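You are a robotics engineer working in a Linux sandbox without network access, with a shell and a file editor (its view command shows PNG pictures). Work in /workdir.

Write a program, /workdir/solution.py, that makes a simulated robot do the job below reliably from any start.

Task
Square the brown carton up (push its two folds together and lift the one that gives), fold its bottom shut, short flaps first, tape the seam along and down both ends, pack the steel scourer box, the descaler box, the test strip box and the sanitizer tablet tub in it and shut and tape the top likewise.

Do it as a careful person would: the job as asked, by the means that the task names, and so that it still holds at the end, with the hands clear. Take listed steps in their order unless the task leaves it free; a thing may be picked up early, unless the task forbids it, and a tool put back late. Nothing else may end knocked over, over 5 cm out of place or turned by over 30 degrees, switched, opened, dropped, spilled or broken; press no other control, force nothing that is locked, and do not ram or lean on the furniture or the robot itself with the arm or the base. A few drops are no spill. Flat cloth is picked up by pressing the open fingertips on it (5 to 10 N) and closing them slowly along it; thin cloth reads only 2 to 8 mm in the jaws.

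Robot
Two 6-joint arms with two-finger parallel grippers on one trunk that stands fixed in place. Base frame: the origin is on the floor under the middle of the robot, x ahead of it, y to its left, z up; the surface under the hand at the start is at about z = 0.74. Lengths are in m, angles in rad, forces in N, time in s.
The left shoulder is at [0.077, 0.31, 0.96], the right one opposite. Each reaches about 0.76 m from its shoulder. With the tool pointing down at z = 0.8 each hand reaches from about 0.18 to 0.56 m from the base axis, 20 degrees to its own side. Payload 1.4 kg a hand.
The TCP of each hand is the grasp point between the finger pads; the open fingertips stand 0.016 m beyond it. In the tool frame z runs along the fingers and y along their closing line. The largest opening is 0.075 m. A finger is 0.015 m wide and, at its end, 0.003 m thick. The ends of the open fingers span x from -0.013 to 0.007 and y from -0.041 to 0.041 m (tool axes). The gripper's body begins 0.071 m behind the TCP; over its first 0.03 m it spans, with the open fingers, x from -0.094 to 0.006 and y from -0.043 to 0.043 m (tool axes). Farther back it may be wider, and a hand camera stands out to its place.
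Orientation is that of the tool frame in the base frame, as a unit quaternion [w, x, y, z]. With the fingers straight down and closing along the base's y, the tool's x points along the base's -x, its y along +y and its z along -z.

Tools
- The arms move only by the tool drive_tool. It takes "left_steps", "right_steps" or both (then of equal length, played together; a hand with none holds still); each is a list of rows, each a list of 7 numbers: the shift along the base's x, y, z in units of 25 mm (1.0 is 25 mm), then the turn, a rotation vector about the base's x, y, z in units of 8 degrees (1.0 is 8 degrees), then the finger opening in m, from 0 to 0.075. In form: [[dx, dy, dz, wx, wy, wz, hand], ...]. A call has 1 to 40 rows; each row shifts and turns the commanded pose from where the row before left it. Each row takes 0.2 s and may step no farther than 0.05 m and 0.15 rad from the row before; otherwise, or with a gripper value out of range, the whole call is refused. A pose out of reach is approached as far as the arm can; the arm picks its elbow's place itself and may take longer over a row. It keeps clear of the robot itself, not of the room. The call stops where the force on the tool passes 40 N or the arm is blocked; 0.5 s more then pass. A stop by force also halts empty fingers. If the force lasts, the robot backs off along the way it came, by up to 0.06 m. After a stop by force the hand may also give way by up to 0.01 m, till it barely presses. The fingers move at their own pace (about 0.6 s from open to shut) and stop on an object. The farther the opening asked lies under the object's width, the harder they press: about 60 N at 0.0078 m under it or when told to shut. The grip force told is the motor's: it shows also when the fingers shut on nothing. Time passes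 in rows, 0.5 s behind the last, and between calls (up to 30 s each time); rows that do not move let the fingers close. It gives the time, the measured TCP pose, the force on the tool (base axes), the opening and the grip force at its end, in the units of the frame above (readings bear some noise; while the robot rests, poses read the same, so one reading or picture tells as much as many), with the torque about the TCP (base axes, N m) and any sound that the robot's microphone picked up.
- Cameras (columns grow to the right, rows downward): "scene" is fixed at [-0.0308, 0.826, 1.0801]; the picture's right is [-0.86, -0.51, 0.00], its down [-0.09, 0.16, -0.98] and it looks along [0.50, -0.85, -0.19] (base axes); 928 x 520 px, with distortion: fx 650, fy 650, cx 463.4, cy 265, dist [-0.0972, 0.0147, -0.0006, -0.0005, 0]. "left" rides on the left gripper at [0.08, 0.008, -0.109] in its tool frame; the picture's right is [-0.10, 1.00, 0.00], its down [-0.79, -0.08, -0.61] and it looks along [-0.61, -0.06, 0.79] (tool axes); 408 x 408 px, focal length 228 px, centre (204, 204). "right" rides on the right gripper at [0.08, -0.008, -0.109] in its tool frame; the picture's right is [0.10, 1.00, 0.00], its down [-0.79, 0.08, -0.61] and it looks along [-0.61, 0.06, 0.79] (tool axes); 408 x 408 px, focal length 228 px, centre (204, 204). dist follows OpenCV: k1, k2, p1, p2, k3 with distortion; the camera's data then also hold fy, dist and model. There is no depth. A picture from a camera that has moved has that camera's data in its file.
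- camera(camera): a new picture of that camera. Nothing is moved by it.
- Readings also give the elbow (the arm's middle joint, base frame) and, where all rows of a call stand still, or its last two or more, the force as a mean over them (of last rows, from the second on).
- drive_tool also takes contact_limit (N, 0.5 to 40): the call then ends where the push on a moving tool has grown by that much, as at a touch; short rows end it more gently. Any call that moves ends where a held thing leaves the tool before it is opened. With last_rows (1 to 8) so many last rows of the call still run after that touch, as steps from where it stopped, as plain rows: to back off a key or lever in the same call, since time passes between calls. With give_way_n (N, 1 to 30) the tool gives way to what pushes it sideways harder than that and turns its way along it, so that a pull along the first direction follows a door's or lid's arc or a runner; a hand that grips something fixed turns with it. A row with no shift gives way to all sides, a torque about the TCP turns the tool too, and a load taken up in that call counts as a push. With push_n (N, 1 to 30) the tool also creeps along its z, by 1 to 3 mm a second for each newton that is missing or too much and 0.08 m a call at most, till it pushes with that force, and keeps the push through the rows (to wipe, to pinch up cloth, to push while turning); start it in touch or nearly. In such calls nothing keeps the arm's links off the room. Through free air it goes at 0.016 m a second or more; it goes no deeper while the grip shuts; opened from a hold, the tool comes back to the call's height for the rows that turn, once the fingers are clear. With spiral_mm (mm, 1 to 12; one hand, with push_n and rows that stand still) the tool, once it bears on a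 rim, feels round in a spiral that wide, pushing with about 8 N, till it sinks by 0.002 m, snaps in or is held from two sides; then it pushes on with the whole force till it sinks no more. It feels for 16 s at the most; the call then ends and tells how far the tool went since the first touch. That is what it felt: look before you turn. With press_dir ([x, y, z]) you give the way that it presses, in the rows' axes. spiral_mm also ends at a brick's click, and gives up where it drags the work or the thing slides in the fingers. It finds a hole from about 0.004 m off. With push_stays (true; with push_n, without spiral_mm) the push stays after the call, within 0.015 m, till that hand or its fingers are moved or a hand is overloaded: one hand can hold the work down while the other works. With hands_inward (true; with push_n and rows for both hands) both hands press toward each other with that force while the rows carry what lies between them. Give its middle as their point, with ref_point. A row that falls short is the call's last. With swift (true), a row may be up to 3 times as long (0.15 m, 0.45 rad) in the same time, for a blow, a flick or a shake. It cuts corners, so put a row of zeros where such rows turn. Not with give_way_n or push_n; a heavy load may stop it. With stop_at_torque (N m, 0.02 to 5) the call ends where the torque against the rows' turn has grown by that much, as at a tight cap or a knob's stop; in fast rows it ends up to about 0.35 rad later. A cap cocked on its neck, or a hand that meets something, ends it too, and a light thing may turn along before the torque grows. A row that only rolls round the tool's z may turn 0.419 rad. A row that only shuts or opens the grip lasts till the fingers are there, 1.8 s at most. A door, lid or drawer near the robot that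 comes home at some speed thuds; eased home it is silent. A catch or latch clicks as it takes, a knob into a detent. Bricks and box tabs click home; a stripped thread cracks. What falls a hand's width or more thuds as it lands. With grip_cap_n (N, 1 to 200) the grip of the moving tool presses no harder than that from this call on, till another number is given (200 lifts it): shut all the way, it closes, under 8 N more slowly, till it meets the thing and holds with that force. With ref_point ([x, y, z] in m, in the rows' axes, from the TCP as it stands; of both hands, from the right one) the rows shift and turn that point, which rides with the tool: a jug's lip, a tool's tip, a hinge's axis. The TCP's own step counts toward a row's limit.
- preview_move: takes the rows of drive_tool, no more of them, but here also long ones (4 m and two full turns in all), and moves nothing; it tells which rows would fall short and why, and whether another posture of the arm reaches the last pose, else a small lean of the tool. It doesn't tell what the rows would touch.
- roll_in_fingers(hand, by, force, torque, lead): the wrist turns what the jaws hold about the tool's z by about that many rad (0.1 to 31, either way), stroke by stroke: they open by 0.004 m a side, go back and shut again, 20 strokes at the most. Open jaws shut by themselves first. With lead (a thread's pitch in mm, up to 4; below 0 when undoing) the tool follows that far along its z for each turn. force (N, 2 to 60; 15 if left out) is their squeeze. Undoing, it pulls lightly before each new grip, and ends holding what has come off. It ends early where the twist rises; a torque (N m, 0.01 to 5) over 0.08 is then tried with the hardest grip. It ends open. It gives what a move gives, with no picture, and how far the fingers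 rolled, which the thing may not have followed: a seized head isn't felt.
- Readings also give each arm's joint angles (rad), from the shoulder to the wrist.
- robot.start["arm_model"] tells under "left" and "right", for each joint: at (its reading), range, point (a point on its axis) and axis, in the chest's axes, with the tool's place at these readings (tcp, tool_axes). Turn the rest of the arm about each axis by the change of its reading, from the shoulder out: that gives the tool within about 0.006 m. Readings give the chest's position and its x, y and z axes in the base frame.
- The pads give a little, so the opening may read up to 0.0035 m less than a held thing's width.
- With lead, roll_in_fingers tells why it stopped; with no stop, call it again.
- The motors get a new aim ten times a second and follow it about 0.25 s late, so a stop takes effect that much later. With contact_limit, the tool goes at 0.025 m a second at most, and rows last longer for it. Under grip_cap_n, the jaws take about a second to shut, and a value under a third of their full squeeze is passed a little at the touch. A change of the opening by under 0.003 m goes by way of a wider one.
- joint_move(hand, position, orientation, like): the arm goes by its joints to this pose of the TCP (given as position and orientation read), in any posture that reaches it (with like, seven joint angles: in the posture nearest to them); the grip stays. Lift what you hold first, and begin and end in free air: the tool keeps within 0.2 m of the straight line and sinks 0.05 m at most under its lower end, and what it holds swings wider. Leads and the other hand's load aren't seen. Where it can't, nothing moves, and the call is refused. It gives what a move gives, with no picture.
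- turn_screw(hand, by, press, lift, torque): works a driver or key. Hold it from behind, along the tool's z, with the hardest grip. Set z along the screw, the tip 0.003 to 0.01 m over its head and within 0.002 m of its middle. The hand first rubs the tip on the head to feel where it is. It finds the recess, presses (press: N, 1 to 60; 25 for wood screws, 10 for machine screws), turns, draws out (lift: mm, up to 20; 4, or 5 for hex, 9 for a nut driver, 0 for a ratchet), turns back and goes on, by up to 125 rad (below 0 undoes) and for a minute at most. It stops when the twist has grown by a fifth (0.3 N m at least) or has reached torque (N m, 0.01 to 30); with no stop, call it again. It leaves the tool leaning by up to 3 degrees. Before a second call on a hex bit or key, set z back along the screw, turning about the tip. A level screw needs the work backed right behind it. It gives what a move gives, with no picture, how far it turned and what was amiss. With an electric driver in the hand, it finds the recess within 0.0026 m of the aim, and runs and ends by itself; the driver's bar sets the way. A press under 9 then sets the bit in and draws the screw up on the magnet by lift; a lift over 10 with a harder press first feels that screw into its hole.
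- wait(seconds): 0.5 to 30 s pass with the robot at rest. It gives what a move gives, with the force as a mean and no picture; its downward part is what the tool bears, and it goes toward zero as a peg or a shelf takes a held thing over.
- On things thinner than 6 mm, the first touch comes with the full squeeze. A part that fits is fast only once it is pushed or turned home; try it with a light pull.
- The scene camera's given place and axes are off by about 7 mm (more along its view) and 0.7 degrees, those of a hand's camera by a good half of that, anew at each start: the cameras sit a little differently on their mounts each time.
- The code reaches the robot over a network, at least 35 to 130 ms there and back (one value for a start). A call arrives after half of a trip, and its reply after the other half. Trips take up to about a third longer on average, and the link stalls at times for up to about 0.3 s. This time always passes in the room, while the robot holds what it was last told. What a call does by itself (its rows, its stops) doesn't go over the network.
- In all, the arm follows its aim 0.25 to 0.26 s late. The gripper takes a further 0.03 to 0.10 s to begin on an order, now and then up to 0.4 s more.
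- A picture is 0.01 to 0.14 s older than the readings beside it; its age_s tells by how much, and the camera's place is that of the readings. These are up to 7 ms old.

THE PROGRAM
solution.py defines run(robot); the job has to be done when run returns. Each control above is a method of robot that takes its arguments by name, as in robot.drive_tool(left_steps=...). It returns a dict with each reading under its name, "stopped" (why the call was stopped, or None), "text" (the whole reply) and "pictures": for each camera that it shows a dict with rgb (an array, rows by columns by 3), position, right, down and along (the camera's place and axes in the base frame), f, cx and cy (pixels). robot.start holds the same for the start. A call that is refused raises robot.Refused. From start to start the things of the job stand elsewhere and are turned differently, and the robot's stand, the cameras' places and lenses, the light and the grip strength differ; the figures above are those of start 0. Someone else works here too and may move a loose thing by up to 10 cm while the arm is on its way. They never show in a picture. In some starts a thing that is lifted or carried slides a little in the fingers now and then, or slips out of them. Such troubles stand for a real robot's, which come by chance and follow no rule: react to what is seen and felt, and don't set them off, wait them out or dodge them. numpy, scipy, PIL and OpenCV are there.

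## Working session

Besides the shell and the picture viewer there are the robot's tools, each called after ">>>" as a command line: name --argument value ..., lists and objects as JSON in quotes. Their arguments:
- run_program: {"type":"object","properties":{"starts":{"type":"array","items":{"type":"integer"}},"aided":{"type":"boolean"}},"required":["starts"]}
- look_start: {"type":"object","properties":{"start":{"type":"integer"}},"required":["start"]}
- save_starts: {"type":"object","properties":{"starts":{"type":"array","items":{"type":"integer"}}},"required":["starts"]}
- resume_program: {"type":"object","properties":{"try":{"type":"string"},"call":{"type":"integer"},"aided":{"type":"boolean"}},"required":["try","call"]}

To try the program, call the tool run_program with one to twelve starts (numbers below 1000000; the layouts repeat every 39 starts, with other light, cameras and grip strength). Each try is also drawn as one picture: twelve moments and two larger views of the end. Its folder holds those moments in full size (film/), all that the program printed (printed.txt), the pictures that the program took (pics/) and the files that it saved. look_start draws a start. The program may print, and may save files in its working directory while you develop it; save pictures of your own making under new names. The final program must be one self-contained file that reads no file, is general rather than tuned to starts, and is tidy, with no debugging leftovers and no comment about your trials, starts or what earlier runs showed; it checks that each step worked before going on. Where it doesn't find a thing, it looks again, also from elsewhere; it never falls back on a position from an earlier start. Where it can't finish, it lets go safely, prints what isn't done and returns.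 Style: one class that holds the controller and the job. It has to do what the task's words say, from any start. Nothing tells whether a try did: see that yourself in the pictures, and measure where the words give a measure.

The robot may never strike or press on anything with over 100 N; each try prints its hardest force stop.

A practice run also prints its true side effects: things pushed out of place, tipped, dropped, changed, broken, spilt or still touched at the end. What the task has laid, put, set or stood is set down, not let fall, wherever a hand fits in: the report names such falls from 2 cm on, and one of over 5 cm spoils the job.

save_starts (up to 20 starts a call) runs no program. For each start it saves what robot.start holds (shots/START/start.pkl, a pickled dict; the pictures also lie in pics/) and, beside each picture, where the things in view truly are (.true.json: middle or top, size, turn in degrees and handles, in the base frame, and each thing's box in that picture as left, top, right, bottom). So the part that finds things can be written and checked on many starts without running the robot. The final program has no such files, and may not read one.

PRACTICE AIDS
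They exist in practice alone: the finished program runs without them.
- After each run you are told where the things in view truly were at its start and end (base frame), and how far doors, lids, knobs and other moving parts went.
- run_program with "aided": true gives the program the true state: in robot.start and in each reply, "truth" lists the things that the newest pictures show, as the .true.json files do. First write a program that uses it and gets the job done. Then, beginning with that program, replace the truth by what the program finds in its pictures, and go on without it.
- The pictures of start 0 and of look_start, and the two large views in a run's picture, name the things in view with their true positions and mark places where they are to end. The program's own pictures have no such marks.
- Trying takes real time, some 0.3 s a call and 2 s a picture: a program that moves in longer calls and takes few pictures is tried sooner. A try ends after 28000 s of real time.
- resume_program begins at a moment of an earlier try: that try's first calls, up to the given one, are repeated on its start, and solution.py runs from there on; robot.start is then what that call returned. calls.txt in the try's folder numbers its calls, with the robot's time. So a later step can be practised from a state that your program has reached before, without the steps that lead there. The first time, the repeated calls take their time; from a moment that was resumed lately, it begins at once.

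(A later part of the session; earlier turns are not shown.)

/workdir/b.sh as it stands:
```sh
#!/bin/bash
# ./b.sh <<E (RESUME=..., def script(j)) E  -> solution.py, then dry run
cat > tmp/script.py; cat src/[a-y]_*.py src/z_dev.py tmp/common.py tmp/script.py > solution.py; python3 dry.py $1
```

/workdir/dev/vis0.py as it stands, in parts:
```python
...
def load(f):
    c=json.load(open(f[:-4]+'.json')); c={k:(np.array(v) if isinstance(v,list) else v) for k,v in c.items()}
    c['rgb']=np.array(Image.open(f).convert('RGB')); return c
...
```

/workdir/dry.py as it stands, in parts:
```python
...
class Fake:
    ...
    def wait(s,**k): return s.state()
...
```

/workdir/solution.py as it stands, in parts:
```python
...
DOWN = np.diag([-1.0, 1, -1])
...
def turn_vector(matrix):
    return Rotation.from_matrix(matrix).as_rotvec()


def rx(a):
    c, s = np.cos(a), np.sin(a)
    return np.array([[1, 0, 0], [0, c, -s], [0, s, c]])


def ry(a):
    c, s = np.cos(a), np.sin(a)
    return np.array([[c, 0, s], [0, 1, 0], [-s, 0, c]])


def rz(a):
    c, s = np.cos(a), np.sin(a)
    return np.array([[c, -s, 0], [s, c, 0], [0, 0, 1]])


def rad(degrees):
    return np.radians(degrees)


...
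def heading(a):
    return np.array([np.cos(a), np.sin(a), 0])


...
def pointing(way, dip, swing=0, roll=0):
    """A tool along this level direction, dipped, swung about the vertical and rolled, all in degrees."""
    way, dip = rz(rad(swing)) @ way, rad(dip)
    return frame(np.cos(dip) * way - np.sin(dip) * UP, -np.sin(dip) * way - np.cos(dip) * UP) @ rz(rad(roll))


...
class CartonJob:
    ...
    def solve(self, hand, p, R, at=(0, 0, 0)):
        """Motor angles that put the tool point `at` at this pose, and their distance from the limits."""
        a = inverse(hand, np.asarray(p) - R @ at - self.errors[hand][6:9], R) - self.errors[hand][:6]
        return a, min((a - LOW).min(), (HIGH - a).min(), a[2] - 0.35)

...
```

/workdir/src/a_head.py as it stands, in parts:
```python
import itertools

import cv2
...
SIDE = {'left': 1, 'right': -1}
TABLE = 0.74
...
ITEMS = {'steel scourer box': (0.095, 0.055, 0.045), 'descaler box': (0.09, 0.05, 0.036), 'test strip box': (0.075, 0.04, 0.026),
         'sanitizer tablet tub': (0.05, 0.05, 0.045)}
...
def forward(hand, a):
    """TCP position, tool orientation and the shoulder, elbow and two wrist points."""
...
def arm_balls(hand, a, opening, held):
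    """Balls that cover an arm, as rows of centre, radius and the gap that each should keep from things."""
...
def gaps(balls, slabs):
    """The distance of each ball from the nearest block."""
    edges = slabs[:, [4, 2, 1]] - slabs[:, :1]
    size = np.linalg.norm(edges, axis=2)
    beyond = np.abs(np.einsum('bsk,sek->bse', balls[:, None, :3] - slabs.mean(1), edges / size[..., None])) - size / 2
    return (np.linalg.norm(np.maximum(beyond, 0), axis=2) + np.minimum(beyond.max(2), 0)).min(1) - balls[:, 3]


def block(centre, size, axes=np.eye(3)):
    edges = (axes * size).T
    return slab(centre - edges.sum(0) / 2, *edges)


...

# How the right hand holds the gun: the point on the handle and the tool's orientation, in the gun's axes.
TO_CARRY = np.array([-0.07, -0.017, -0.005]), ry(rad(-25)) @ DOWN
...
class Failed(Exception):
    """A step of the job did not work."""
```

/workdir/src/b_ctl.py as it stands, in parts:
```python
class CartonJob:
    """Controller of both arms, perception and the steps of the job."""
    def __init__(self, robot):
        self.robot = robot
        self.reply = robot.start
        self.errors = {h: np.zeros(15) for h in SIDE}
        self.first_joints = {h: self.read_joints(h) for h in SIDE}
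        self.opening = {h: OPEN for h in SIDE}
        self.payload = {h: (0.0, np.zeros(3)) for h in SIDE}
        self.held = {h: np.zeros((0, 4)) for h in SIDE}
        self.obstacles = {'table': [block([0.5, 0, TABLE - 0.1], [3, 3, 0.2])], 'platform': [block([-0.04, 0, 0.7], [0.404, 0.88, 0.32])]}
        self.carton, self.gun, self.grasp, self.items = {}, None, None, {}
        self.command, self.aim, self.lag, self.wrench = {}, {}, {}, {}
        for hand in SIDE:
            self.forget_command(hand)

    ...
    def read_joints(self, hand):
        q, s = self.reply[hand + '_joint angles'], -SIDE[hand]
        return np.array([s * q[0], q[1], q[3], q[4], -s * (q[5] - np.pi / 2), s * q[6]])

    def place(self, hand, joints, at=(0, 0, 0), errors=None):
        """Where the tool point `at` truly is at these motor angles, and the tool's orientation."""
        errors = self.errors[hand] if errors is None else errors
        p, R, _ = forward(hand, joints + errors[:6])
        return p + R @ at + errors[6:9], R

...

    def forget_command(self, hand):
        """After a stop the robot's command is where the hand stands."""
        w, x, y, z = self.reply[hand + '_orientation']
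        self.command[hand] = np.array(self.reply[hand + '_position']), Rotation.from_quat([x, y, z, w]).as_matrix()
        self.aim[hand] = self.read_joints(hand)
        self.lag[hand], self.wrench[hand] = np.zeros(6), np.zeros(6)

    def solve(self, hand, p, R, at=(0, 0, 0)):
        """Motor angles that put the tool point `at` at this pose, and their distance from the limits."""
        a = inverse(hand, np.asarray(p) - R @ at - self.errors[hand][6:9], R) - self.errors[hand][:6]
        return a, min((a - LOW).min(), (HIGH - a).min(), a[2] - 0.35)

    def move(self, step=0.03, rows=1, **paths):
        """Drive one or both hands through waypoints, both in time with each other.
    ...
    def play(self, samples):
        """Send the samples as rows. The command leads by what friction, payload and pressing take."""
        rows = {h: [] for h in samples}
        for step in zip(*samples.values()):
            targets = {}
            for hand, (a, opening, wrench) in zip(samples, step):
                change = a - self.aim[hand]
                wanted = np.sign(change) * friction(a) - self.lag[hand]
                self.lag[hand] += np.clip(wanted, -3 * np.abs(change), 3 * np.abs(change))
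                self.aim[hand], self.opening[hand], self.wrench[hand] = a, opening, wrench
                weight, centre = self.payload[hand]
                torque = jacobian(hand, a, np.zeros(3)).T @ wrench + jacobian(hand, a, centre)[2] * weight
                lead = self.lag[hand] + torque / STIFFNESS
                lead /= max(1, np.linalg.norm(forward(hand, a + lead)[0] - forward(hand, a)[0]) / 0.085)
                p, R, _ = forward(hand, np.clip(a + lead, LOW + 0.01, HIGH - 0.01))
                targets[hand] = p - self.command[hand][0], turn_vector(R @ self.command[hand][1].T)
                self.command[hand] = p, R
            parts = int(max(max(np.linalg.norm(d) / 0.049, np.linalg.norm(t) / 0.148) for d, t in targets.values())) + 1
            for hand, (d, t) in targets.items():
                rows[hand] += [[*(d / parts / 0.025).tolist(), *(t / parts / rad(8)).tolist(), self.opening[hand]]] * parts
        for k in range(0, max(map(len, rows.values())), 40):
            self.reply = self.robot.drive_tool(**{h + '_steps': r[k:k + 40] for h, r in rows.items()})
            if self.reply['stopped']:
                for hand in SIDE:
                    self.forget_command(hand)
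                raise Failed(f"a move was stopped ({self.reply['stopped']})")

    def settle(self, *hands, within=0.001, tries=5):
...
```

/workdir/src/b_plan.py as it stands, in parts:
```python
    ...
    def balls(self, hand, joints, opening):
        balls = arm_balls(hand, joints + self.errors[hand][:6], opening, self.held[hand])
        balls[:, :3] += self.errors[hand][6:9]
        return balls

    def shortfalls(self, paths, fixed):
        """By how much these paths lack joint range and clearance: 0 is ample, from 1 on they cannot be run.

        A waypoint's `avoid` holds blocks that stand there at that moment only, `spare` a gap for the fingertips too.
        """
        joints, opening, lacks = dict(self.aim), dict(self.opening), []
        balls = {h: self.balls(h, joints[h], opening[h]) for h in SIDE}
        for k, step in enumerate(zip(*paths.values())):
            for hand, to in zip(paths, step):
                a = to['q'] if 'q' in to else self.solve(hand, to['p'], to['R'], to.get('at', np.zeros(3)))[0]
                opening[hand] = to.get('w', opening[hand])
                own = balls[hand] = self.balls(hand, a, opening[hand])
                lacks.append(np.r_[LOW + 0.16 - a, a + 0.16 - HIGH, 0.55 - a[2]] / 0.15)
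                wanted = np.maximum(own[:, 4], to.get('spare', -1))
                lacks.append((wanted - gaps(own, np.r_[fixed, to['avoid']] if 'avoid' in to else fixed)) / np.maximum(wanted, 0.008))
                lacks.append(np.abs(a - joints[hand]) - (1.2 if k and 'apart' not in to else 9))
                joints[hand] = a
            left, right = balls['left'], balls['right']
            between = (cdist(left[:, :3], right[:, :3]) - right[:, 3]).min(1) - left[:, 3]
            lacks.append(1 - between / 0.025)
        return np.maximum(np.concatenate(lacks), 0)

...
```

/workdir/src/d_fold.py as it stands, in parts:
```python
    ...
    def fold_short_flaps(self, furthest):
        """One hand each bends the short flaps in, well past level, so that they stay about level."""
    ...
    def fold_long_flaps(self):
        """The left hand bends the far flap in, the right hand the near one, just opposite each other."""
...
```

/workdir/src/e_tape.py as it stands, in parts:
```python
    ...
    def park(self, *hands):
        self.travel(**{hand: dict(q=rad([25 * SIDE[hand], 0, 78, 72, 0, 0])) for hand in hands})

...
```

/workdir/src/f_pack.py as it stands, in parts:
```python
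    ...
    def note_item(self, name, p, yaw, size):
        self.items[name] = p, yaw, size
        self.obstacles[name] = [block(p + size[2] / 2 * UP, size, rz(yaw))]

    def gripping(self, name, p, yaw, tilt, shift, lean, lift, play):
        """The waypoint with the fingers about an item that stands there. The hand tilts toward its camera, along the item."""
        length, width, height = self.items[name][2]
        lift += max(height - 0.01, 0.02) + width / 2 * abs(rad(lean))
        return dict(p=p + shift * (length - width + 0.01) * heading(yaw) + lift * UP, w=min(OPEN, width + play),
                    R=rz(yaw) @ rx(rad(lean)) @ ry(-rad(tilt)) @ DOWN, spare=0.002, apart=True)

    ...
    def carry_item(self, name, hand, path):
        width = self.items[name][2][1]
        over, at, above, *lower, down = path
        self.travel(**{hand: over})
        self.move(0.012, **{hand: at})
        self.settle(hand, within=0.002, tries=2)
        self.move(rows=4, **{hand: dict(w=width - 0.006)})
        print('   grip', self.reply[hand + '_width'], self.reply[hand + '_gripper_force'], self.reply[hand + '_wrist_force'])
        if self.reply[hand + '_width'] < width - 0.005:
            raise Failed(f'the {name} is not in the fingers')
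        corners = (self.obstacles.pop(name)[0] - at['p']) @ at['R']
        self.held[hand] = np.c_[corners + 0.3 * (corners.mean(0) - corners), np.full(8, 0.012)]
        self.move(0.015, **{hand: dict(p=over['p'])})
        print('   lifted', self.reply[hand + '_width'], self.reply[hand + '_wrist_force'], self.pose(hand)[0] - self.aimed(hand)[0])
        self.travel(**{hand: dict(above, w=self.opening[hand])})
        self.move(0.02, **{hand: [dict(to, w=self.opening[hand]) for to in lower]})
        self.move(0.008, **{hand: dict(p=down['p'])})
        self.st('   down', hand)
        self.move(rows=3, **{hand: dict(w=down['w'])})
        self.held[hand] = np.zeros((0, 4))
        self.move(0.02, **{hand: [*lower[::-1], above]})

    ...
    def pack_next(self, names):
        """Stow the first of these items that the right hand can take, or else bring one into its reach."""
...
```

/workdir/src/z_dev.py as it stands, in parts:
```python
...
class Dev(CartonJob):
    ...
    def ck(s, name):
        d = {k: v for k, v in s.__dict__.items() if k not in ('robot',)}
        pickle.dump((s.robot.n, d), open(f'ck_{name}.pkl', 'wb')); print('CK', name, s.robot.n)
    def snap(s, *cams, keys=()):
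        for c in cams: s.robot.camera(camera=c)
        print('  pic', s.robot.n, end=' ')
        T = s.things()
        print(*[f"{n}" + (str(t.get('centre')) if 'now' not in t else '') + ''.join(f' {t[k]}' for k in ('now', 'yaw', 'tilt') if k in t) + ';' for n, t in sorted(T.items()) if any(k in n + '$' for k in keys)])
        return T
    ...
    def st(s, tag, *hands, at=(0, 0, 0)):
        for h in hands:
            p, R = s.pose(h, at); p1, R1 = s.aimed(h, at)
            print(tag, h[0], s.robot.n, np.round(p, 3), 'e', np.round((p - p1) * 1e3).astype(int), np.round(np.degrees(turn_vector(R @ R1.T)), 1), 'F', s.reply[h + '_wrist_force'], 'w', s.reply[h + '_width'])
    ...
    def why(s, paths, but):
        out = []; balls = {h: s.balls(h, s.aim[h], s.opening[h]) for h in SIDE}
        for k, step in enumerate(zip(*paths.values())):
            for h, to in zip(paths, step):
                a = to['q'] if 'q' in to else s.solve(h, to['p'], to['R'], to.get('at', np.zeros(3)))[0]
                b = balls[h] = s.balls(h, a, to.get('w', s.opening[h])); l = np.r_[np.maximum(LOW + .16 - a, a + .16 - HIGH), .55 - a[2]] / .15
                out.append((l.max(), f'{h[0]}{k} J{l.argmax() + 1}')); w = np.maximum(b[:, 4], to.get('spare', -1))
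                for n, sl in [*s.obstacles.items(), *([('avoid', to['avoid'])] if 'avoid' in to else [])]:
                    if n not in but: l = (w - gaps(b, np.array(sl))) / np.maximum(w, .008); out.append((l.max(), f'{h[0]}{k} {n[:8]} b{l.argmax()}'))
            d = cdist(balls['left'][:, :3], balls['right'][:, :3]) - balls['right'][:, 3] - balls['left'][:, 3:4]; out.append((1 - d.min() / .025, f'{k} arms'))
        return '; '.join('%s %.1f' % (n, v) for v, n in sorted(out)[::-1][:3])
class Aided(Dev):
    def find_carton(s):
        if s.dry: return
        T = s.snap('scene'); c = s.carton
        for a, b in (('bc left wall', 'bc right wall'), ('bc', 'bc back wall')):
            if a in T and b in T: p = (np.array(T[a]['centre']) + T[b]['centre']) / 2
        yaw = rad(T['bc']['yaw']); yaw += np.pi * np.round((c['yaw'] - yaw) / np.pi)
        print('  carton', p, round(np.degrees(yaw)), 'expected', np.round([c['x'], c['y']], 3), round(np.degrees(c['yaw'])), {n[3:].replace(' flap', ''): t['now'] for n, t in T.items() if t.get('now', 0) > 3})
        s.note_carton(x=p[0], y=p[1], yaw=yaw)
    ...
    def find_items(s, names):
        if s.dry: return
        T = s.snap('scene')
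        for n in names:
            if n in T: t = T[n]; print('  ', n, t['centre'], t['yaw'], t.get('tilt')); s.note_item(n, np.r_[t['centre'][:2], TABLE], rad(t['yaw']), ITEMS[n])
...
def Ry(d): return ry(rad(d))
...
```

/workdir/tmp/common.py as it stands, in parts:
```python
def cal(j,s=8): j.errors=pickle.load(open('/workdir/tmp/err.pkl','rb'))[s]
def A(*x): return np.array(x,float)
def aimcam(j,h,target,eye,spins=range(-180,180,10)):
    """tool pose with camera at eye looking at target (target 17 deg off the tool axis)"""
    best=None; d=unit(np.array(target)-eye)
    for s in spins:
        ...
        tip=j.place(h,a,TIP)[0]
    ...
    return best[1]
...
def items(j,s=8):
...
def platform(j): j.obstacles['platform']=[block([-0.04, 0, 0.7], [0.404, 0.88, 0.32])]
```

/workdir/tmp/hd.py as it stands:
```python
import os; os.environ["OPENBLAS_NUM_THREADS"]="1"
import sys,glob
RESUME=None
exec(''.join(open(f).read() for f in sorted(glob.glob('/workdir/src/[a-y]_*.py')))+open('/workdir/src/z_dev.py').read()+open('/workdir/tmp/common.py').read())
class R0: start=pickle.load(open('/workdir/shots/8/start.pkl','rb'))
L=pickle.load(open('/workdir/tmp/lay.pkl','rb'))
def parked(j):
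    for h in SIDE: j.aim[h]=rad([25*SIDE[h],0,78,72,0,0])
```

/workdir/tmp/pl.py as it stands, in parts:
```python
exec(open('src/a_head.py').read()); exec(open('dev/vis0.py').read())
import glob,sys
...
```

```bash
cd /workdir
cat > tmp/script.py <<'E'
RESUME=None
def script(j):
    import re
    r=np.random.default_rng(1); out=[]; rb=j.robot.r
    def row(h,a,b,w): return [*((b[0]-a[0])/.025).tolist(),*(turn_vector(b[1]@a[1].T)/rad(8)).tolist(),w]
    def ok(h,P): return j.solve(h,*P)[1]>.05
    k=0
    while k<130:
        R=rz(r.uniform(-1.5,2.2))@rx(r.uniform(-.3,.3))@ry(-r.uniform(-.2,.7))@DOWN; y=r.uniform(-.15,.1); z=r.uniform(.76,.88); w=r.choice([0,.075])
        P=[j.command['right'],(A(.33,y,z+.03),R),(A(.33,y,z),R),(A(.15,y,z),R)]
        if not all(ok('right',p) for p in P): continue
        k+=1; t=rb.preview_move(right_steps=[row('right',a,b,w) for a,b in zip(P,P[1:])])['text']; out.append(('p',P,w,t))
        if k<3: print(t)
    k=0
    while k<170:
        RL=pointing(heading(r.uniform(-1.6,-.3)),r.uniform(25,85),0,r.uniform(-90,90)); RR=pointing(heading(r.uniform(0,1.6)),r.uniform(25,85),0,r.uniform(-90,90))
        p=A(r.uniform(.33,.45),r.uniform(-.2,-.1),r.uniform(.82,.95)); d=A(r.uniform(-.08,.08),0,r.uniform(-.05,.05)); w=r.choice([0,.075])
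        PL=[j.command['left'],(p+A(0,.2,0),RL),(p+A(0,.15,0),RL),(p,RL),(p,RL)]; PR=[j.command['right'],(p+d-A(0,.25,0),RR),(p+d-A(0,.25,0),RR),(p+d-A(0,.25,0),RR),(p+d+A(0,.02,0),RR)]
        if not all(ok('left',q) for q in PL) or not all(ok('right',q) for q in PR): continue
        k+=1; t=rb.preview_move(left_steps=[row('left',a,b,w) for a,b in zip(PL,PL[1:])],right_steps=[row('right',a,b,w) for a,b in zip(PR,PR[1:])])['text']; out.append(('a',(PL,PR),w,t))
        if k<3: print(t)
    pickle.dump(out,open('probe.pkl','wb'))
E
cat src/[a-y]_*.py src/z_dev.py tmp/common.py tmp/script.py > solution.py
```

```text
(no output)
```

>>> run_program --starts '[8]' --aided true

```text
start 8: the program ran to its end; ended at 18 s after 300 calls; force stops 0; side effects: none; picture: runs/048_start8/film.png
truly, at the start (base frame, m): brown carton middle [0.39, -0.165, 0.742], turned -90.0 degrees; steel scourer box middle [0.263, 0.018, 0.762], turned 106.0 degrees; brown carton inside top [0.34, -0.165, 0.828], turned -90.0 degrees; descaler box middle [0.454, 0.034, 0.758], turned -130.0 degrees; test strip box middle [0.321, 0.119, 0.753], turned -21.0 degrees; sanitizer tablet tub middle [0.557, 0.027, 0.762], turned -147.0 degrees; brown carton front bottom flap middle [0.291, -0.165, 0.742], turned to 0.0 degrees (shut 90.0, open 0.0); brown carton left bottom flap middle [0.295, -0.13, 0.749], turned to 0.0 degrees (shut 90.0, open 0.0); brown carton back bottom flap middle [0.291, -0.335, 0.752], turned to 0.0 degrees (shut 90.0, open 0.0); brown carton left wall middle [0.39, -0.13, 0.749], turned to 2.0 degrees (shut 90.0, open 0.0); brown carton back wall middle [0.39, -0.335, 0.752], turned to 178.0 degrees (shut 90.0, open 0.0); brown carton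 front top flap middle [0.489, -0.165, 0.742], turned to 0.0 degrees (shut 90.0, open 0.0); brown carton left top flap middle [0.485, -0.13, 0.749], turned to 0.0 degrees (shut 90.0, open 0.0); brown carton back top flap middle [0.489, -0.335, 0.752], turned to 0.0 degrees (shut 90.0, open 0.0); blue tea towel middle [0.382, 0.302, 0.764], its own corners [[0.32, 0.398, 0.742], [0.338, 0.267, 0.741], [0.362, 0.2, 0.742], [0.518, 0.381, 0.742]], 27% lying open; red tape gun middle [0.399, -0.54, 0.769], turned 0.0 degrees
truly, at the end (base frame, m): brown carton middle [0.39, -0.165, 0.742], turned -90.0 degrees; steel scourer box middle [0.263, 0.018, 0.762], turned 106.0 degrees; brown carton inside top [0.34, -0.165, 0.828], turned -90.0 degrees; descaler box middle [0.454, 0.034, 0.758], turned -130.0 degrees; test strip box middle [0.321, 0.119, 0.753], turned -21.0 degrees; sanitizer tablet tub middle [0.557, 0.027, 0.762], turned -147.0 degrees; brown carton front bottom flap middle [0.291, -0.165, 0.742], turned to 0.0 degrees (shut 90.0, open 0.0); brown carton left bottom flap middle [0.295, -0.13, 0.749], turned to 0.0 degrees (shut 90.0, open 0.0); brown carton back bottom flap middle [0.291, -0.335, 0.752], turned to 0.0 degrees (shut 90.0, open 0.0); brown carton left wall middle [0.39, -0.13, 0.749], turned to 2.0 degrees (shut 90.0, open 0.0); brown carton back wall middle [0.39, -0.335, 0.752], turned to 178.0 degrees (shut 90.0, open 0.0); brown carton front top flap middle [0.489, -0.165, 0.742], turned to 0.0 degrees (shut 90.0, open 0.0); brown carton left top flap middle [0.485, -0.13, 0.749], turned to 0.0 degrees (shut 90.0, open 0.0); brown carton back top flap middle [0.489, -0.335, 0.752], turned to 0.0 degrees (shut 90.0, open 0.0); blue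 tea towel middle [0.382, 0.302, 0.764], its own corners [[0.32, 0.398, 0.742], [0.338, 0.267, 0.741], [0.362, 0.2, 0.742], [0.518, 0.381, 0.742]], 27% lying open; red tape gun middle [0.399, -0.54, 0.769], turned 0.0 degrees
truly, parts that move: brown carton front bottom flap turns from 90 (shut) to 0 (open) degrees: 0 at the start, 0 to 0 on the way, 0 at the end; brown carton left bottom flap turns from 90 (shut) to 0 (open) degrees: 0 at the start, 0 to 0 on the way, 0 at the end; brown carton back bottom flap turns from 90 (shut) to 0 (open) degrees: 0 at the start, 0 to 0 on the way, 0 at the end; brown carton left wall turns from 90 (shut) to 0 (open) degrees: 2 at the start, 2 to 2 on the way, 2 at the end; brown carton back wall turns from 90 (shut) to 0 (open) degrees: 178 at the start, 178 to 178 on the way, 178 at the end; brown carton front top flap turns from 90 (shut) to 0 (open) degrees: 0 at the start, 0 to 0 on the way, 0 at the end; brown carton left top flap turns from 90 (shut) to 0 (open) degrees: 0 at the start, 0 to 0 on the way, 0 at the end; brown carton back top flap turns from 90 (shut) to 0 (open) degrees: 0 at the start, 0 to 0 on the way, 0 at the end
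right hand would fall short: row 1, 2, 3 (row 1: the arm would meet the other arm; short by 0.18 m and 0.244 rad; no clear posture reaches the last pose from here)
right hand would fall short: row 3 (row 3: the arm would meet the robot's body; short by 0.059 m and 0.0 rad; no clear posture reaches the last pose from here)
right hand would fall short: row 4 (row 4: the arm would meet the other arm; short by 0.058 m and 0.0 rad; another posture of the arm reaches the last pose)
right hand would fall short: row 4 (row 4: the arm would meet the other arm; short by 0.115 m and 0.0 rad; another posture of the arm reaches the last pose)
```

```bash
cd /workdir; cat > tmp/probe.py <<'E'
exec(open('tmp/hd.py').read())
import re
D=pickle.load(open('runs/048_start8/probe.pkl','rb')); j=CartonJob(R0); pl=np.array(j.obstacles['platform'])
P=[];Q=[]
for kind,X,w,t in D:
    m=re.fullmatch(r"right hand would fall short: row (\d) \(row \d: the arm would meet the (robot's body|other arm); short by ([\d.]+) m.*",t.strip())
    if not m: continue
    d=float(m[3])
    if kind=='p' and m[1]=='3' and 'body' in m[2]:
        p,R=X[-1]; p=p+[d,0,0]; b=j.balls('right',j.solve('right',p,R)[0],w); g=gaps(b,pl); k=g.argmin(); P.append((k,g[k],b[k,2],*b[k,:1]))
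    if kind=='a' and m[1]=='4' and 'other' in m[2]:
        (pl_,Rl),(p,R)=X[0][-1],X[1][-1]; a=j.balls('left',j.solve('left',pl_,Rl)[0],w); b=j.balls('right',j.solve('right',p-[0,d,0],R)[0],w)
        g=cdist(a[:,:3],b[:,:3])-b[:,3]-a[:,3:4]; k=np.unravel_index(g.argmin(),g.shape); Q.append((*sorted(k),g.min(),w))
P=np.array(P);Q=np.array(Q); print(len(P),len(Q))
for k in np.unique(P[:,0]): 
    s=P[P[:,0]==k]; s=s[np.argsort(s[:,2])]; print(int(k),*['%d@%.2f'%(1e3*g,z) for _,g,z,_ in s[::max(1,len(s)//14)]],'max %d'%(1e3*s[:,1].max()))
Q=Q[np.argsort(-Q[:,2])]; print(*['%d-%d:%d'%(a,b,1e3*g) for a,b,g,w in Q[:25]]); print(np.percentile(Q[:,2],[5,25,50,75,95]))
E
python3 tmp/probe.py
```

```text
32 123
1 3@0.87 max 3
2 5@0.83 1@0.86 -1@0.86 2@0.86 2@0.86 29@0.87 max 29
4 36@0.85 1@0.86 max 36
5 33@0.89 max 33
7 0@0.87 max 0
9 3@0.86 max 3
11 4@0.78 30@0.87 max 30
12 4@0.87 max 4
13 3@0.79 max 3
15 5@0.83 max 5
18 6@0.86 max 6
27 30@0.89 max 30
30 19@0.87 24@0.88 23@0.88 max 24
37 -2@0.83 -9@0.83 -4@0.85 -7@0.86 -9@0.86 -11@0.87 -7@0.87 -3@0.88 -2@0.88 23@0.89 max 23
24-30:28 3-27:21 21-24:16 22-24:10 27-30:9 16-24:8 30-35:3 24-27:3 16-30:0 9-24:0 17-30:-1 14-30:-1 21-22:-2 0-13:-2 2-16:-2 6-28:-3 5-21:-3 22-27:-4 21-27:-5 24-25:-6 23-24:-6 4-9:-6 7-22:-6 6-24:-7 10-21:-7
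[-0.029  -0.0233 -0.0186 -0.0108  0.0034]
```

```bash
cd /workdir; python3 - <<'E'
exec(open('tmp/hd.py').read())
j=CartonJob(R0); cal(j); print({h:np.degrees(e[:6]).round(1) for h,e in j.errors.items()},{h:e[6:9] for h,e in j.errors.items()})
j.note_item('steel scourer box',A(.285,-.001,TABLE),rad(141),ITEMS['steel scourer box'])
for lift in (0.03,.02,0):
    to=j.gripping('steel scourer box',A(.285,-.001,TABLE),rad(141-180-5.65),23.1,0,-1.49,lift,.024)
    a=j.solve('right',to['p'],to['R'])[0]
    for b in (j.balls('right',a,.075),arm_balls('right',a,.075,j.held['right'])):
        g=gaps(b,np.array(j.obstacles['platform'])); print(lift,g.argmin(),g.min().round(3),b[g.argmin(),:3])
E
```

```text
{'left': array([ 0.8,  0.4,  0.2, -0.6, -1.2,  0.2]), 'right': array([-0.8, -0.7,  0.5,  2.9,  2.1, -1.5])} {'left': array([-0.0028,  0.0018,  0.0007]), 'right': array([ 0.0147,  0.0014, -0.0053])}
0.03 37 0.019 [0.196  0.0897 0.8819]
0.03 37 0.012 [0.1861 0.0995 0.8824]
0.02 37 0.015 [0.196  0.0897 0.8719]
0.02 37 0.006 [0.1861 0.0995 0.8724]
0 37 0.013 [0.196  0.0897 0.8519]
0 37 0.003 [0.186  0.0994 0.8523]
```

```bash
cd /workdir; python3 - <<'E'
s=open('src/b_ctl.py').read()
s=s.replace("""            if self.reply['stopped']:
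                for hand in SIDE:
                    self.forget_command(hand)
                raise Failed(f"a move was stopped ({self.reply['stopped']})")
""","""            if self.reply['stopped'] or 'out of reach' in self.reply['text']:
                why = self.reply['stopped'] or 'out of reach'
                for hand in SIDE:
                    self.stay(hand)
                raise Failed(f'a move was stopped ({why})')
""")
a=s.index("    def forget_command"); b=s.index("    def solve(")
s=s[:a]+'''    def take_command(self, hand):
        """Take the pose in which the hand stands as the robot's command."""
        w, x, y, z = self.reply[hand + '_orientation']
        self.command[hand] = np.array(self.reply[hand + '_position']), Rotation.from_quat([x, y, z, w]).as_matrix()
        self.aim[hand] = self.read_joints(hand)
        self.lag[hand], self.wrench[hand] = np.zeros(6), np.zeros(6)

    def stay(self, hand):
        """After a move that was cut short, tell the robot anew to hold the hand where it is."""
        self.take_command(hand)
        with contextlib.suppress(self.robot.Refused):
            self.reply = self.robot.joint_move(hand=hand, position=self.reply[hand + '_position'], orientation=self.reply[hand + '_orientation'],
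                                               like=self.reply[hand + '_joint angles'])

'''+s[b:]
s=s.replace("self.forget_command(hand)","self.take_command(hand)")
open('src/b_ctl.py','w').write(s)
s=open('src/a_head.py').read()
s=s.replace("import itertools\n","import contextlib\nimport itertools\n")
open('src/a_head.py','w').write(s)
E
./b.sh <<'E' | tail -1
RESUME=('046_start8','upright')
def script(j):
    platform(j); items(j); j.edge=.21
    def tour(tag):
        for p in ([.3,-.5,.98],[.36,-.45,.93],[.33,-.42,1.0]): j.move(right=dict(p=A(*p),R=DOWN)); j.st(tag,'right')
    tour('before')
    j.move(right=dict(p=A(.31,-.42,.83)))
    try: j.move(right=dict(p=A(.31,-.42,.83),R=Ry(-25)@DOWN)); j.move(right=dict(p=A(.2,-.42,.8)))
    except Failed as e: print(e, j.reply['text'][:900])
    j.st('now','right','left'); j.move(right=dict(p=A(.3,-.43,.85)))
    tour('after')
E
```

```text
dry ok 10 calls 15 s {'left': (np.float64(0.28), 210, array([25.,  0., 78., 72.,  0.,  0.])), 'right': (np.float64(0.15), 210, array([-21.,  12.,  86.,  79.,  -2., -21.]))}
```

>>> resume_program --try "046_start8" --call 201 --aided true

```text
start 8: the program ran to its end; ended at 480 s after 12 calls; force stops 0; side effects: none; picture: runs/049_start8/film.png
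truly, at the start (base frame, m): brown carton middle [0.39, -0.165, 0.742], turned -90.0 degrees; steel scourer box middle [0.263, 0.018, 0.762], turned 106.0 degrees; brown carton inside top [0.34, -0.165, 0.828], turned -90.0 degrees; descaler box middle [0.454, 0.034, 0.758], turned -130.0 degrees; test strip box middle [0.321, 0.119, 0.753], turned -21.0 degrees; sanitizer tablet tub middle [0.557, 0.027, 0.762], turned -147.0 degrees; brown carton front bottom flap middle [0.291, -0.165, 0.742], turned to 0.0 degrees (shut 90.0, open 0.0); brown carton left bottom flap middle [0.295, -0.13, 0.749], turned to 0.0 degrees (shut 90.0, open 0.0); brown carton back bottom flap middle [0.291, -0.335, 0.752], turned to 0.0 degrees (shut 90.0, open 0.0); brown carton left wall middle [0.39, -0.13, 0.749], turned to 2.0 degrees (shut 90.0, open 0.0); brown carton back wall middle [0.39, -0.335, 0.752], turned to 178.0 degrees (shut 90.0, open 0.0); brown carton front top flap middle [0.489, -0.165, 0.742], turned to 0.0 degrees (shut 90.0, open 0.0); brown carton left top flap middle [0.485, -0.13, 0.749], turned to 0.0 degrees (shut 90.0, open 0.0); brown carton back top flap middle [0.489, -0.335, 0.752], turned to 0.0 degrees (shut 90.0, open 0.0); blue tea towel middle [0.382, 0.302, 0.764], its own corners [[0.32, 0.398, 0.742], [0.338, 0.267, 0.741], [0.362, 0.2, 0.742], [0.518, 0.381, 0.742]], 27% lying open; red tape gun middle [0.399, -0.54, 0.769], turned 0.0 degrees
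truly, at the end (base frame, m): brown carton middle [0.287, -0.23, 0.797], turned 102.0 degrees; steel scourer box middle [0.263, 0.018, 0.762], turned 106.0 degrees; brown carton inside top [0.372, -0.212, 0.748], turned 102.0 degrees; descaler box middle [0.454, 0.034, 0.758], turned -130.0 degrees; test strip box middle [0.321, 0.119, 0.753], turned -21.0 degrees; sanitizer tablet tub middle [0.557, 0.027, 0.762], turned -147.0 degrees; brown carton left top flap middle [0.397, -0.327, 0.892], turned to -0.0 degrees (shut 90.0, open 0.0); brown carton front top flap middle [0.288, -0.23, 0.896], turned to 0.6 degrees (shut 90.0, open 0.0); brown carton left wall middle [0.397, -0.327, 0.797], turned to 87.7 degrees (shut 90.0, open 0.0); red tape gun middle [0.383, -0.575, 0.769], turned 40.0 degrees; brown carton back top flap middle [0.456, -0.187, 0.896], turned to 0.3 degrees (shut 90.0, open 0.0); brown carton left bottom flap middle [0.387, -0.286, 0.748], turned to 93.8 degrees (shut 90.0, open 0.0); brown carton front bottom flap middle [0.33, -0.221, 0.742], turned to 90.3 degrees (shut 90.0, open 0.0); brown carton back wall middle [0.456, -0.187, 0.797], turned to 92.3 degrees (shut 90.0, open 0.0); brown carton right top flap middle [0.346, -0.089, 0.892], turned to 0.0 degrees (shut 90.0, open 0.0); brown carton back bottom flap middle [0.414, -0.196, 0.742], turned to 90.2 degrees (shut 90.0, open 0.0)
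truly, parts that move: brown carton front bottom flap turns from 90 (shut) to 0 (open) degrees: 0 at the start, 0 to 90.3 on the way, 90.3 at the end; brown carton left bottom flap turns from 90 (shut) to 0 (open) degrees: 0 at the start, 0 to 93.8 on the way, 93.8 at the end; brown carton back bottom flap turns from 90 (shut) to 0 (open) degrees: 0 at the start, 0 to 90.2 on the way, 90.2 at the end; brown carton left wall turns from 90 (shut) to 0 (open) degrees: 2 at the start, 2 to 87.7 on the way, 87.7 at the end; brown carton back wall turns from 90 (shut) to 0 (open) degrees: 178 at the start, 92.3 to 178 on the way, 92.3 at the end; brown carton front top flap turns from 90 (shut) to 0 (open) degrees: 0 at the start, 0 to 0.6 on the way, 0.6 at the end; brown carton left top flap turns from 90 (shut) to 0 (open) degrees: 0 at the start, 0 to 0 on the way, -0 at the end; brown carton back top flap turns from 90 (shut) to 0 (open) degrees: 0 at the start, 0 to 0.3 on the way, 0.3 at the end
before r 202 [ 0.301 -0.498  0.98 ] e [1 2 0] [ 0.6  0.5 -0.7] F [0.5, 1.1, 1.4] w 0.0
before r 203 [ 0.36  -0.45   0.929] e [ 0  0 -1] [-0.   0.8  0.8] F [-0.2, -1.3, 0.4] w 0.0
before r 204 [ 0.33  -0.422  0.999] e [ 0 -2 -1] [-0.4  0.   0.1] F [-0.4, 0.2, -1.8] w 0.0
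  >> 207  right hand out of reach, approached as far as the arm can: row 4 (row 4: the arm would meet the robot's body; short by 0.008 m and 0.0 rad)
a move was stopped (out of reach) t: 474.9
left_position: [0.3582, 0.4397, 1.1039]
left_orientation: [0.251, -0.209, 0.944, 0.057]
left_wrist_force: [-0.2, 0.4, -0.7]
left_ft_torque: [-0.01, -0.03, -0.03]
left_width: 0.06
left_gripper_force: 0.0
left_joint angles: [-0.436, 0.005, 0.0, 1.353, 1.264, 1.574, -0.002]
left_elbow: [0.08, 0.3088, 1.2242]
right_position: [0.1984, -0.4307, 0.8068]
right_orientation: [0.215, 0.003, 0.976, -0.019]
right_wrist_force: [-0.1, 1.2, 0.7]
right_ft_torque: [-0.06, 0.01, -0.03]
right_width: 0.0
right_gripper_force: 44.0
right_joint angles: [-0.852, -0.251, 0.0, 2.798, 0.271, 1.276, -0.796]
right_elbow: [0.0301, -0.266, 1.2162]
chest position: [0.0, 0.0001, 0.9601]
chest axes: [[1.0, 0.0, 0.0], [0.0, 1.0, 0.0], [0.0, 0.0, 1.0]]
now r 209 [ 0.206 -0.417  0.8  ] e [0 0 0] [ 0.  -0.  -0.1] F [-0.1, 1.2, 0.7] w 0.0
now l 209 [0.357 0.444 1.102] e [ 0 -1 -1] [-0.1  0.1 -0.1] F [-0.2, 0.4, -0.7] w 0.06
after r 211 [ 0.309 -0.504  0.979] e [ 9 -4 -1] [-1.1 -2.   0.1] F [-1.9, 2.2, -2.2] w 0.0
after r 212 [ 0.358 -0.453  0.928] e [-2 -3 -2] [-0.1  0.8  0.4] F [-1.5, -0.5, 0.2] w 0.0
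after r 213 [ 0.329 -0.422  0.999] e [-1 -2 -1] [-0.4 -0.1  0. ] F [-0.7, -1.1, -1.2] w 0.0
```

```bash
cd /workdir; python3 - <<'E'
s=open('src/b_plan.py').read()
s=s.replace("""                lacks.append(np.abs(a - joints[hand])""","""                as_read = own - np.r_[self.place(hand, a)[0] - forward(hand, a)[0], 0, 0]
                lacks.append((0.027 - gaps(as_read, PLATFORM)) / 0.015)
                lacks.append(np.abs(a - joints[hand])""")
s=s.replace("""        A waypoint's `avoid`""","""        The robot stops short of its own platform by its readings, so that gap counts without their errors too.
        A waypoint's `avoid`""")
open('src/b_plan.py','w').write(s)
s=open('src/a_head.py').read()
s=s.replace("""# How the right hand holds""","""PLATFORM = block([-0.04, 0, 0.7], [0.404, 0.88, 0.32])[None]

# How the right hand holds""")
open('src/a_head.py','w').write(s)
s=open('src/b_ctl.py').read()
s=s.replace("'platform': [block([-0.04, 0, 0.7], [0.404, 0.88, 0.32])]","'platform': PLATFORM")
open('src/b_ctl.py','w').write(s)
s=open('src/z_dev.py').read()
s=s.replace("""            d = cdist(balls['left']""","""                l = (0.027 - gaps(b - np.r_[s.place(h, a)[0] - forward(h, a)[0], 0, 0], PLATFORM)) / 0.015; out.append((l.max(), f'{h[0]}{k} own b{l.argmax()}'))
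            d = cdist(balls['left']""")
open('src/z_dev.py','w').write(s)
s=open('src/f_pack.py').read()
s=s.replace("""        corners = (self.obstacles.pop(name)[0] - at['p']) @ at['R']
""","""        corners = self.obstacles.pop(name)[0]
        overhang = max(0, PLATFORM[..., 0].max() + 0.02 - corners[:, 0].min())
        corners = (corners - at['p']) @ at['R']
""")
s=s.replace("self.move(0.015, **{hand: dict(p=over['p'])})","self.move(0.015, **{hand: [dict(p=at['p'] + [overhang, 0, lift]) for lift in (0.003, 0.06)]})")
open('src/f_pack.py','w').write(s)
E
(timeout 560 python3 tmp/packstat.py 0 > tmp/p0.txt 2>&1 &  timeout 560 python3 tmp/packstat.py 1 > tmp/p1.txt 2>&1; wait); sort -n tmp/p0.txt tmp/p1.txt | grep -E "FAIL|NUDGE|Err| [0-9][0-9]s"
./b.sh <<'E' | grep -v grip | grep -v lifted
RESUME=('046_start8','upright')
def script(j):
    platform(j); items(j); j.edge=.21; todo=list(ITEMS)
    for k in range(9):
        j.find_items(todo); n=j.pack_next(todo)
        if n: todo.remove(n); j.find_carton(); j.snap('scene',keys=[n])
        if not todo: break
    j.park('right'); j.ck('packed'); j.snap('scene',keys=list(ITEMS))
    j.fold_short_flaps(132); j.find_carton(); j.ck('shorts')
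    j.fold_long_flaps(); j.park('right'); j.find_carton(); j.ck('longs')
E
```

```text
0 y=-0.20 rst lde rde rte lsa rsa 14s
5 y=-0.20 rst lde rde rte lsa rsa 10s
9 y=-0.20 rst lde rde rte lsa rsa 11s
10 y=-0.20 rst rte rsa NUDGE lde rde 37s
11 y=-0.20 rst lde rde rte lsa rsa 11s
14 y=-0.20 rde rte rsa NUDGE lst rst 17s
15 y=-0.20 rst lde rde rte lsa rsa 12s
16 y=-0.27 rst lde rde rte lsa rsa 10s
19 y=-0.20 rst lde rde lte rte lsa rsa 12s
22 y=-0.20 rde rte lsa rsa NUDGE FAIL 40s
25 y=-0.20 rst lde rde rte lsa rsa 14s
29 y=-0.20 rst lde rde rte lsa rsa 11s
31 y=-0.20 rst lde rde rte rsa 11s
33 y=-0.20 rst lde rde lte rte rsa 13s
37 y=-0.20 rst lde rde rte lsa rsa 12s
  plan plan_carry 10.9 -0.245 5.03e-18 7.76e-18 -2.75 -5.52 | 0.16 0.3s 
  plan plan_carry 15.9 -0.202 -12 -4.6 1.79 11.7 | 0.34 0.3s 
  plan plan_carry 19.9 -0.0844 12 6.64 1.99 11.8 | 0.24 0.2s 
  plan plan_carry 15.9 -0.202 -12 -4.6 1.79 11.7 | 0.34 0.2s 
  plan plan_carry 19.9 -0.0844 12 6.64 1.99 11.8 | 0.24 0.2s 
  plan plan_carry 24.7 -0.0317 -8.65 -2.12 -1.87e-07 10.6 | 0.63 0.4s r5 avoid b47 0.6; r4 avoid b7 0.4; r1 avoid b37 0.1
  plan plan_carry 28.3 -0.0934 -12 -3.78 2.8e-08 -9.48 | 0.76 0.4s r1 own b37 0.8; r5 avoid b47 0.3; r4 avoid b18 0.2
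  plan plan_carry 27.9 -0.153 0 0 -1.68e-16 -9.48 | 0.34 0.2s 
  plan plan_carry 28.1 -0.0493 -6.17 -0.14 0 -12 | 0.09 0.4s 
  plan fold_short_flaps 34 -0.0339 0.0419 69 -0.0885 -1.21 41.4 -20.9 6.42 69.9 -14.7 -17.2 | 0.03 1.6s 
  plan fold_long_flaps -0.0354 22.1 -33.4 22.3 41.5 -31.9 -12.1 44.9 -60 -0.387 44 -32.9 -13.5 | 0.16 4.0s 
dry ok 64 calls 170 s {'left': (np.float64(0.2), 254, array([-34.,  66.,  31.,  55., -64.,  82.])), 'right': (np.float64(0.16), 253, array([ -13.,   12.,   91.,   79.,   31., -104.]))}
```

>>> resume_program --try "046_start8" --call 201 --aided true

```text
start 8: the program ran to its end; ended at 675 s after 96 calls; force stops 0; side effects: carton back top is still touched; carton front top is still touched; picture: runs/050_start8/film.png
truly, at the start (base frame, m): brown carton middle [0.39, -0.165, 0.742], turned -90.0 degrees; steel scourer box middle [0.263, 0.018, 0.762], turned 106.0 degrees; brown carton inside top [0.34, -0.165, 0.828], turned -90.0 degrees; descaler box middle [0.454, 0.034, 0.758], turned -130.0 degrees; test strip box middle [0.321, 0.119, 0.753], turned -21.0 degrees; sanitizer tablet tub middle [0.557, 0.027, 0.762], turned -147.0 degrees; brown carton front bottom flap middle [0.291, -0.165, 0.742], turned to 0.0 degrees (shut 90.0, open 0.0); brown carton left bottom flap middle [0.295, -0.13, 0.749], turned to 0.0 degrees (shut 90.0, open 0.0); brown carton back bottom flap middle [0.291, -0.335, 0.752], turned to 0.0 degrees (shut 90.0, open 0.0); brown carton left wall middle [0.39, -0.13, 0.749], turned to 2.0 degrees (shut 90.0, open 0.0); brown carton back wall middle [0.39, -0.335, 0.752], turned to 178.0 degrees (shut 90.0, open 0.0); brown carton front top flap middle [0.489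, -0.165, 0.742], turned to 0.0 degrees (shut 90.0, open 0.0); brown carton left top flap middle [0.485, -0.13, 0.749], turned to 0.0 degrees (shut 90.0, open 0.0); brown carton back top flap middle [0.489, -0.335, 0.752], turned to 0.0 degrees (shut 90.0, open 0.0); blue tea towel middle [0.382, 0.302, 0.764], its own corners [[0.32, 0.398, 0.742], [0.338, 0.267, 0.741], [0.362, 0.2, 0.742], [0.518, 0.381, 0.742]], 27% lying open; red tape gun middle [0.399, -0.54, 0.769], turned 0.0 degrees
truly, at the end (base frame, m): brown carton middle [0.295, -0.213, 0.797], turned 100.0 degrees; steel scourer box middle [0.429, -0.234, 0.77], turned 79.0 degrees; brown carton inside top [0.38, -0.198, 0.748], turned 100.0 degrees; descaler box middle [0.329, -0.167, 0.765], turned -75.0 degrees; brown carton front top flap middle [0.303, -0.211, 0.895], turned to 12.0 degrees (shut 90.0, open 0.0); brown carton back top flap middle [0.458, -0.184, 0.896], turned to 9.9 degrees (shut 90.0, open 0.0); brown carton back wall middle [0.466, -0.183, 0.797], turned to 90.1 degrees (shut 90.0, open 0.0); brown carton right top flap middle [0.366, -0.119, 0.858], turned to 78.4 degrees (shut 90.0, open 0.0); brown carton left top flap middle [0.394, -0.276, 0.858], turned to 78.5 degrees (shut 90.0, open 0.0); brown carton front bottom flap middle [0.337, -0.205, 0.742], turned to 90.1 degrees (shut 90.0, open 0.0); brown carton right wall middle [0.359, -0.078, 0.797], turned to 89.9 degrees (shut 90.0, open 0.0); brown carton back bottom flap middle [0.423, -0.19, 0.742], turned to 90.0 degrees (shut 90.0, open 0.0); brown carton right bottom flap middle [0.366, -0.12, 0.745], turned to 89.8 degrees (shut 90.0, open 0.0); brown carton left bottom flap middle [0.394, -0.275, 0.745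], turned to 89.8 degrees (shut 90.0, open 0.0); carton leaflet middle [0.769, -0.245, 0.873], turned -90.0 degrees; red tape gun middle [0.383, -0.575, 0.769], turned 40.0 degrees
truly, parts that move: brown carton front bottom flap turns from 90 (shut) to 0 (open) degrees: 0 at the start, 0 to 90.3 on the way, 90.1 at the end; brown carton left bottom flap turns from 90 (shut) to 0 (open) degrees: 0 at the start, 0 to 93.8 on the way, 89.8 at the end; brown carton back bottom flap turns from 90 (shut) to 0 (open) degrees: 0 at the start, 0 to 90.2 on the way, 90 at the end; brown carton left wall turns from 90 (shut) to 0 (open) degrees: 2 at the start, 2 to 89.9 on the way, 89.9 at the end; brown carton back wall turns from 90 (shut) to 0 (open) degrees: 178 at the start, 90.1 to 178 on the way, 90.1 at the end; brown carton front top flap turns from 90 (shut) to 0 (open) degrees: 0 at the start, -0.6 to 12.5 on the way, 12 at the end; brown carton left top flap turns from 90 (shut) to 0 (open) degrees: 0 at the start, 0 to 130.3 on the way, 78.5 at the end; brown carton back top flap turns from 90 (shut) to 0 (open) degrees: 0 at the start, -2.6 to 12.2 on the way, 9.9 at the end
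, 0.119, 0.753] -21.0 0
   sanitizer tablet tub [0.557, 0.027, 0.762] -147.0 0
  plan plan_carry 28.3 -0.0924 -12 -3.79 0.792 -9.58 | 0.76 0.3s r1 own b37 0.8; r5 avoid b47 0.3; r4 avoid b18 0.2
  plan plan_carry 28 -0.15 -6.14e-19 -1.74e-19 0.95 -9.58 | 0.31 0.2s 
   grip 0.0384 33.5 [-4.6, -5.9, 0.3]
   lifted 0.0384 [0.0, 0.7, -2.0] [-0.0009  0.     -0.0038]
   down r 250 [ 0.35  -0.251  0.773] e [0 2 3] [0.8 0.  0.4] F [0.0, 0.5, 2.1] w 0.0384
  pic 253 
  carton [ 0.3785 -0.1995  0.797 ] -81 expected [ 0.378 -0.2  ] -82 {'left wall': 87.7, 'back wall': 92.3, 'left bottom': 90.0, 'front bottom': 90.3, 'right wall': 87.7, 'back bottom': 90.2}
  pic 254 test strip box[0.349, -0.258, 0.76] 98.0 0;
  pic 255 
   sanitizer tablet tub [0.557, 0.027, 0.762] -147.0 0
  plan plan_carry 28.1 -0.0431 -8.58 -0.0266 0 -11.6 | 0.09 0.1s 
   grip 0.0478 28.0 [-3.4, -3.3, 3.3]
   lifted 0.0478 [-0.8, -0.8, -2.2] [-0.0029 -0.0021 -0.0073]
   down r 264 [ 0.393 -0.15   0.787] e [-4 -4  0] [-1.   0.9 -0.3] F [0.5, -0.8, 0.6] w 0.0478
  pic 267 
  carton [ 0.3785 -0.1995  0.797 ] -81 expected [ 0.378 -0.2  ] -81 {'right wall': 87.7, 'back wall': 92.3, 'right bottom': 90.0, 'back bottom': 90.2, 'left wall': 87.7, 'front bottom': 90.2}
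  pic 268 sanitizer tablet tub[0.396, -0.144, 0.77] -73.0 0;
CK packed 269
  pic 270 descaler box[0.331, -0.168, 0.765] -75.0 0; sanitizer tablet tub[0.396, -0.144, 0.77] -73.0 0; steel scourer box[0.426, -0.235, 0.77] 78.0 0; test strip box[0.349, -0.258, 0.76] 98.0 0;
  plan fold_short_flaps 32.8 -0.357 0.248 70.8 3.19 1.31 41.3 -16.5 6.69 68.5 -11.3 -14.7 | 0.02 2.3s 
  pic 275 
  carton [ 0.379  -0.1995  0.797 ] -81 expected [ 0.378 -0.2  ] -81 {'right top': 77.3, 'left top': 77.1, 'right wall': 87.7, 'left wall': 87.7, 'back wall': 92.3, 'right bottom': 89.9, 'left bottom': 89.9, 'back bottom': 90.1, 'front bottom': 90.2}
CK shorts 275
  plan fold_long_flaps -0.0271 9.54 -32.5 15.1 42 -27.6 -3.41 47.3 -57.8 2.17 42.9 -33.4 -18.3 | 0.07 15.8s 
  >> 295 stopped in row 3 (left hand): the arm was blocked; the commanded pose is now the measured one
~~~^^^^^^^^^^^^^^^^^^^^^^^^^^^^^^^^^^^^^^^^^^^^^^^^^^^^^^^^^^^^^^^^^^^^^^^^^^^^^^^^^^^^^^^^
  File "solution.py", line 389, in move
    self.play(samples)
    ~~~~~~~~~^^^^^^^^^
  File "solution.py", line 443, in play
    raise Failed(f'a move was stopped ({why})')
<run_path>.Failed: a move was stopped (stopped in row 3 (left hand): the arm was blocked; the commanded pose is now the measured one)
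```

```bash
cd /workdir
./b.sh <<'E' | tail -1
RESUME=('050_start8','shorts')
def script(j):
    w=j.robot.wait; 
    class W:
        def __init__(s,r,t): s.r=r; s.t=t
        def __getattr__(s,k):
            if k!='wait': return getattr(s.r,k)
            def f(seconds):
                j.snap('scene',keys=['t top flap']); o=s.r.wait(seconds=s.t); j.snap('scene',keys=['t top flap']); return o
            return f
    r=j.robot
    for t,top in ((25,136),(5,145),(5,145)):
        j.robot=W(r,t); j.fold_short_flaps(top); j.robot=r; j.snap('scene',keys=['t top flap']+list(ITEMS)); j.ck('s%d_%d'%(t,r.n))
    j.robot.wait(seconds=20); j.snap('scene',keys=['t top flap'])
E
```

```text
dry ok 9 calls 33 s {'left': (np.float64(0.64), 280, array([-53.,  56.,  57.,  51.,  -7.,  17.])), 'right': (np.float64(0.16), 287, array([-12.,  13.,  90.,  79.,  32., -98.]))}
```

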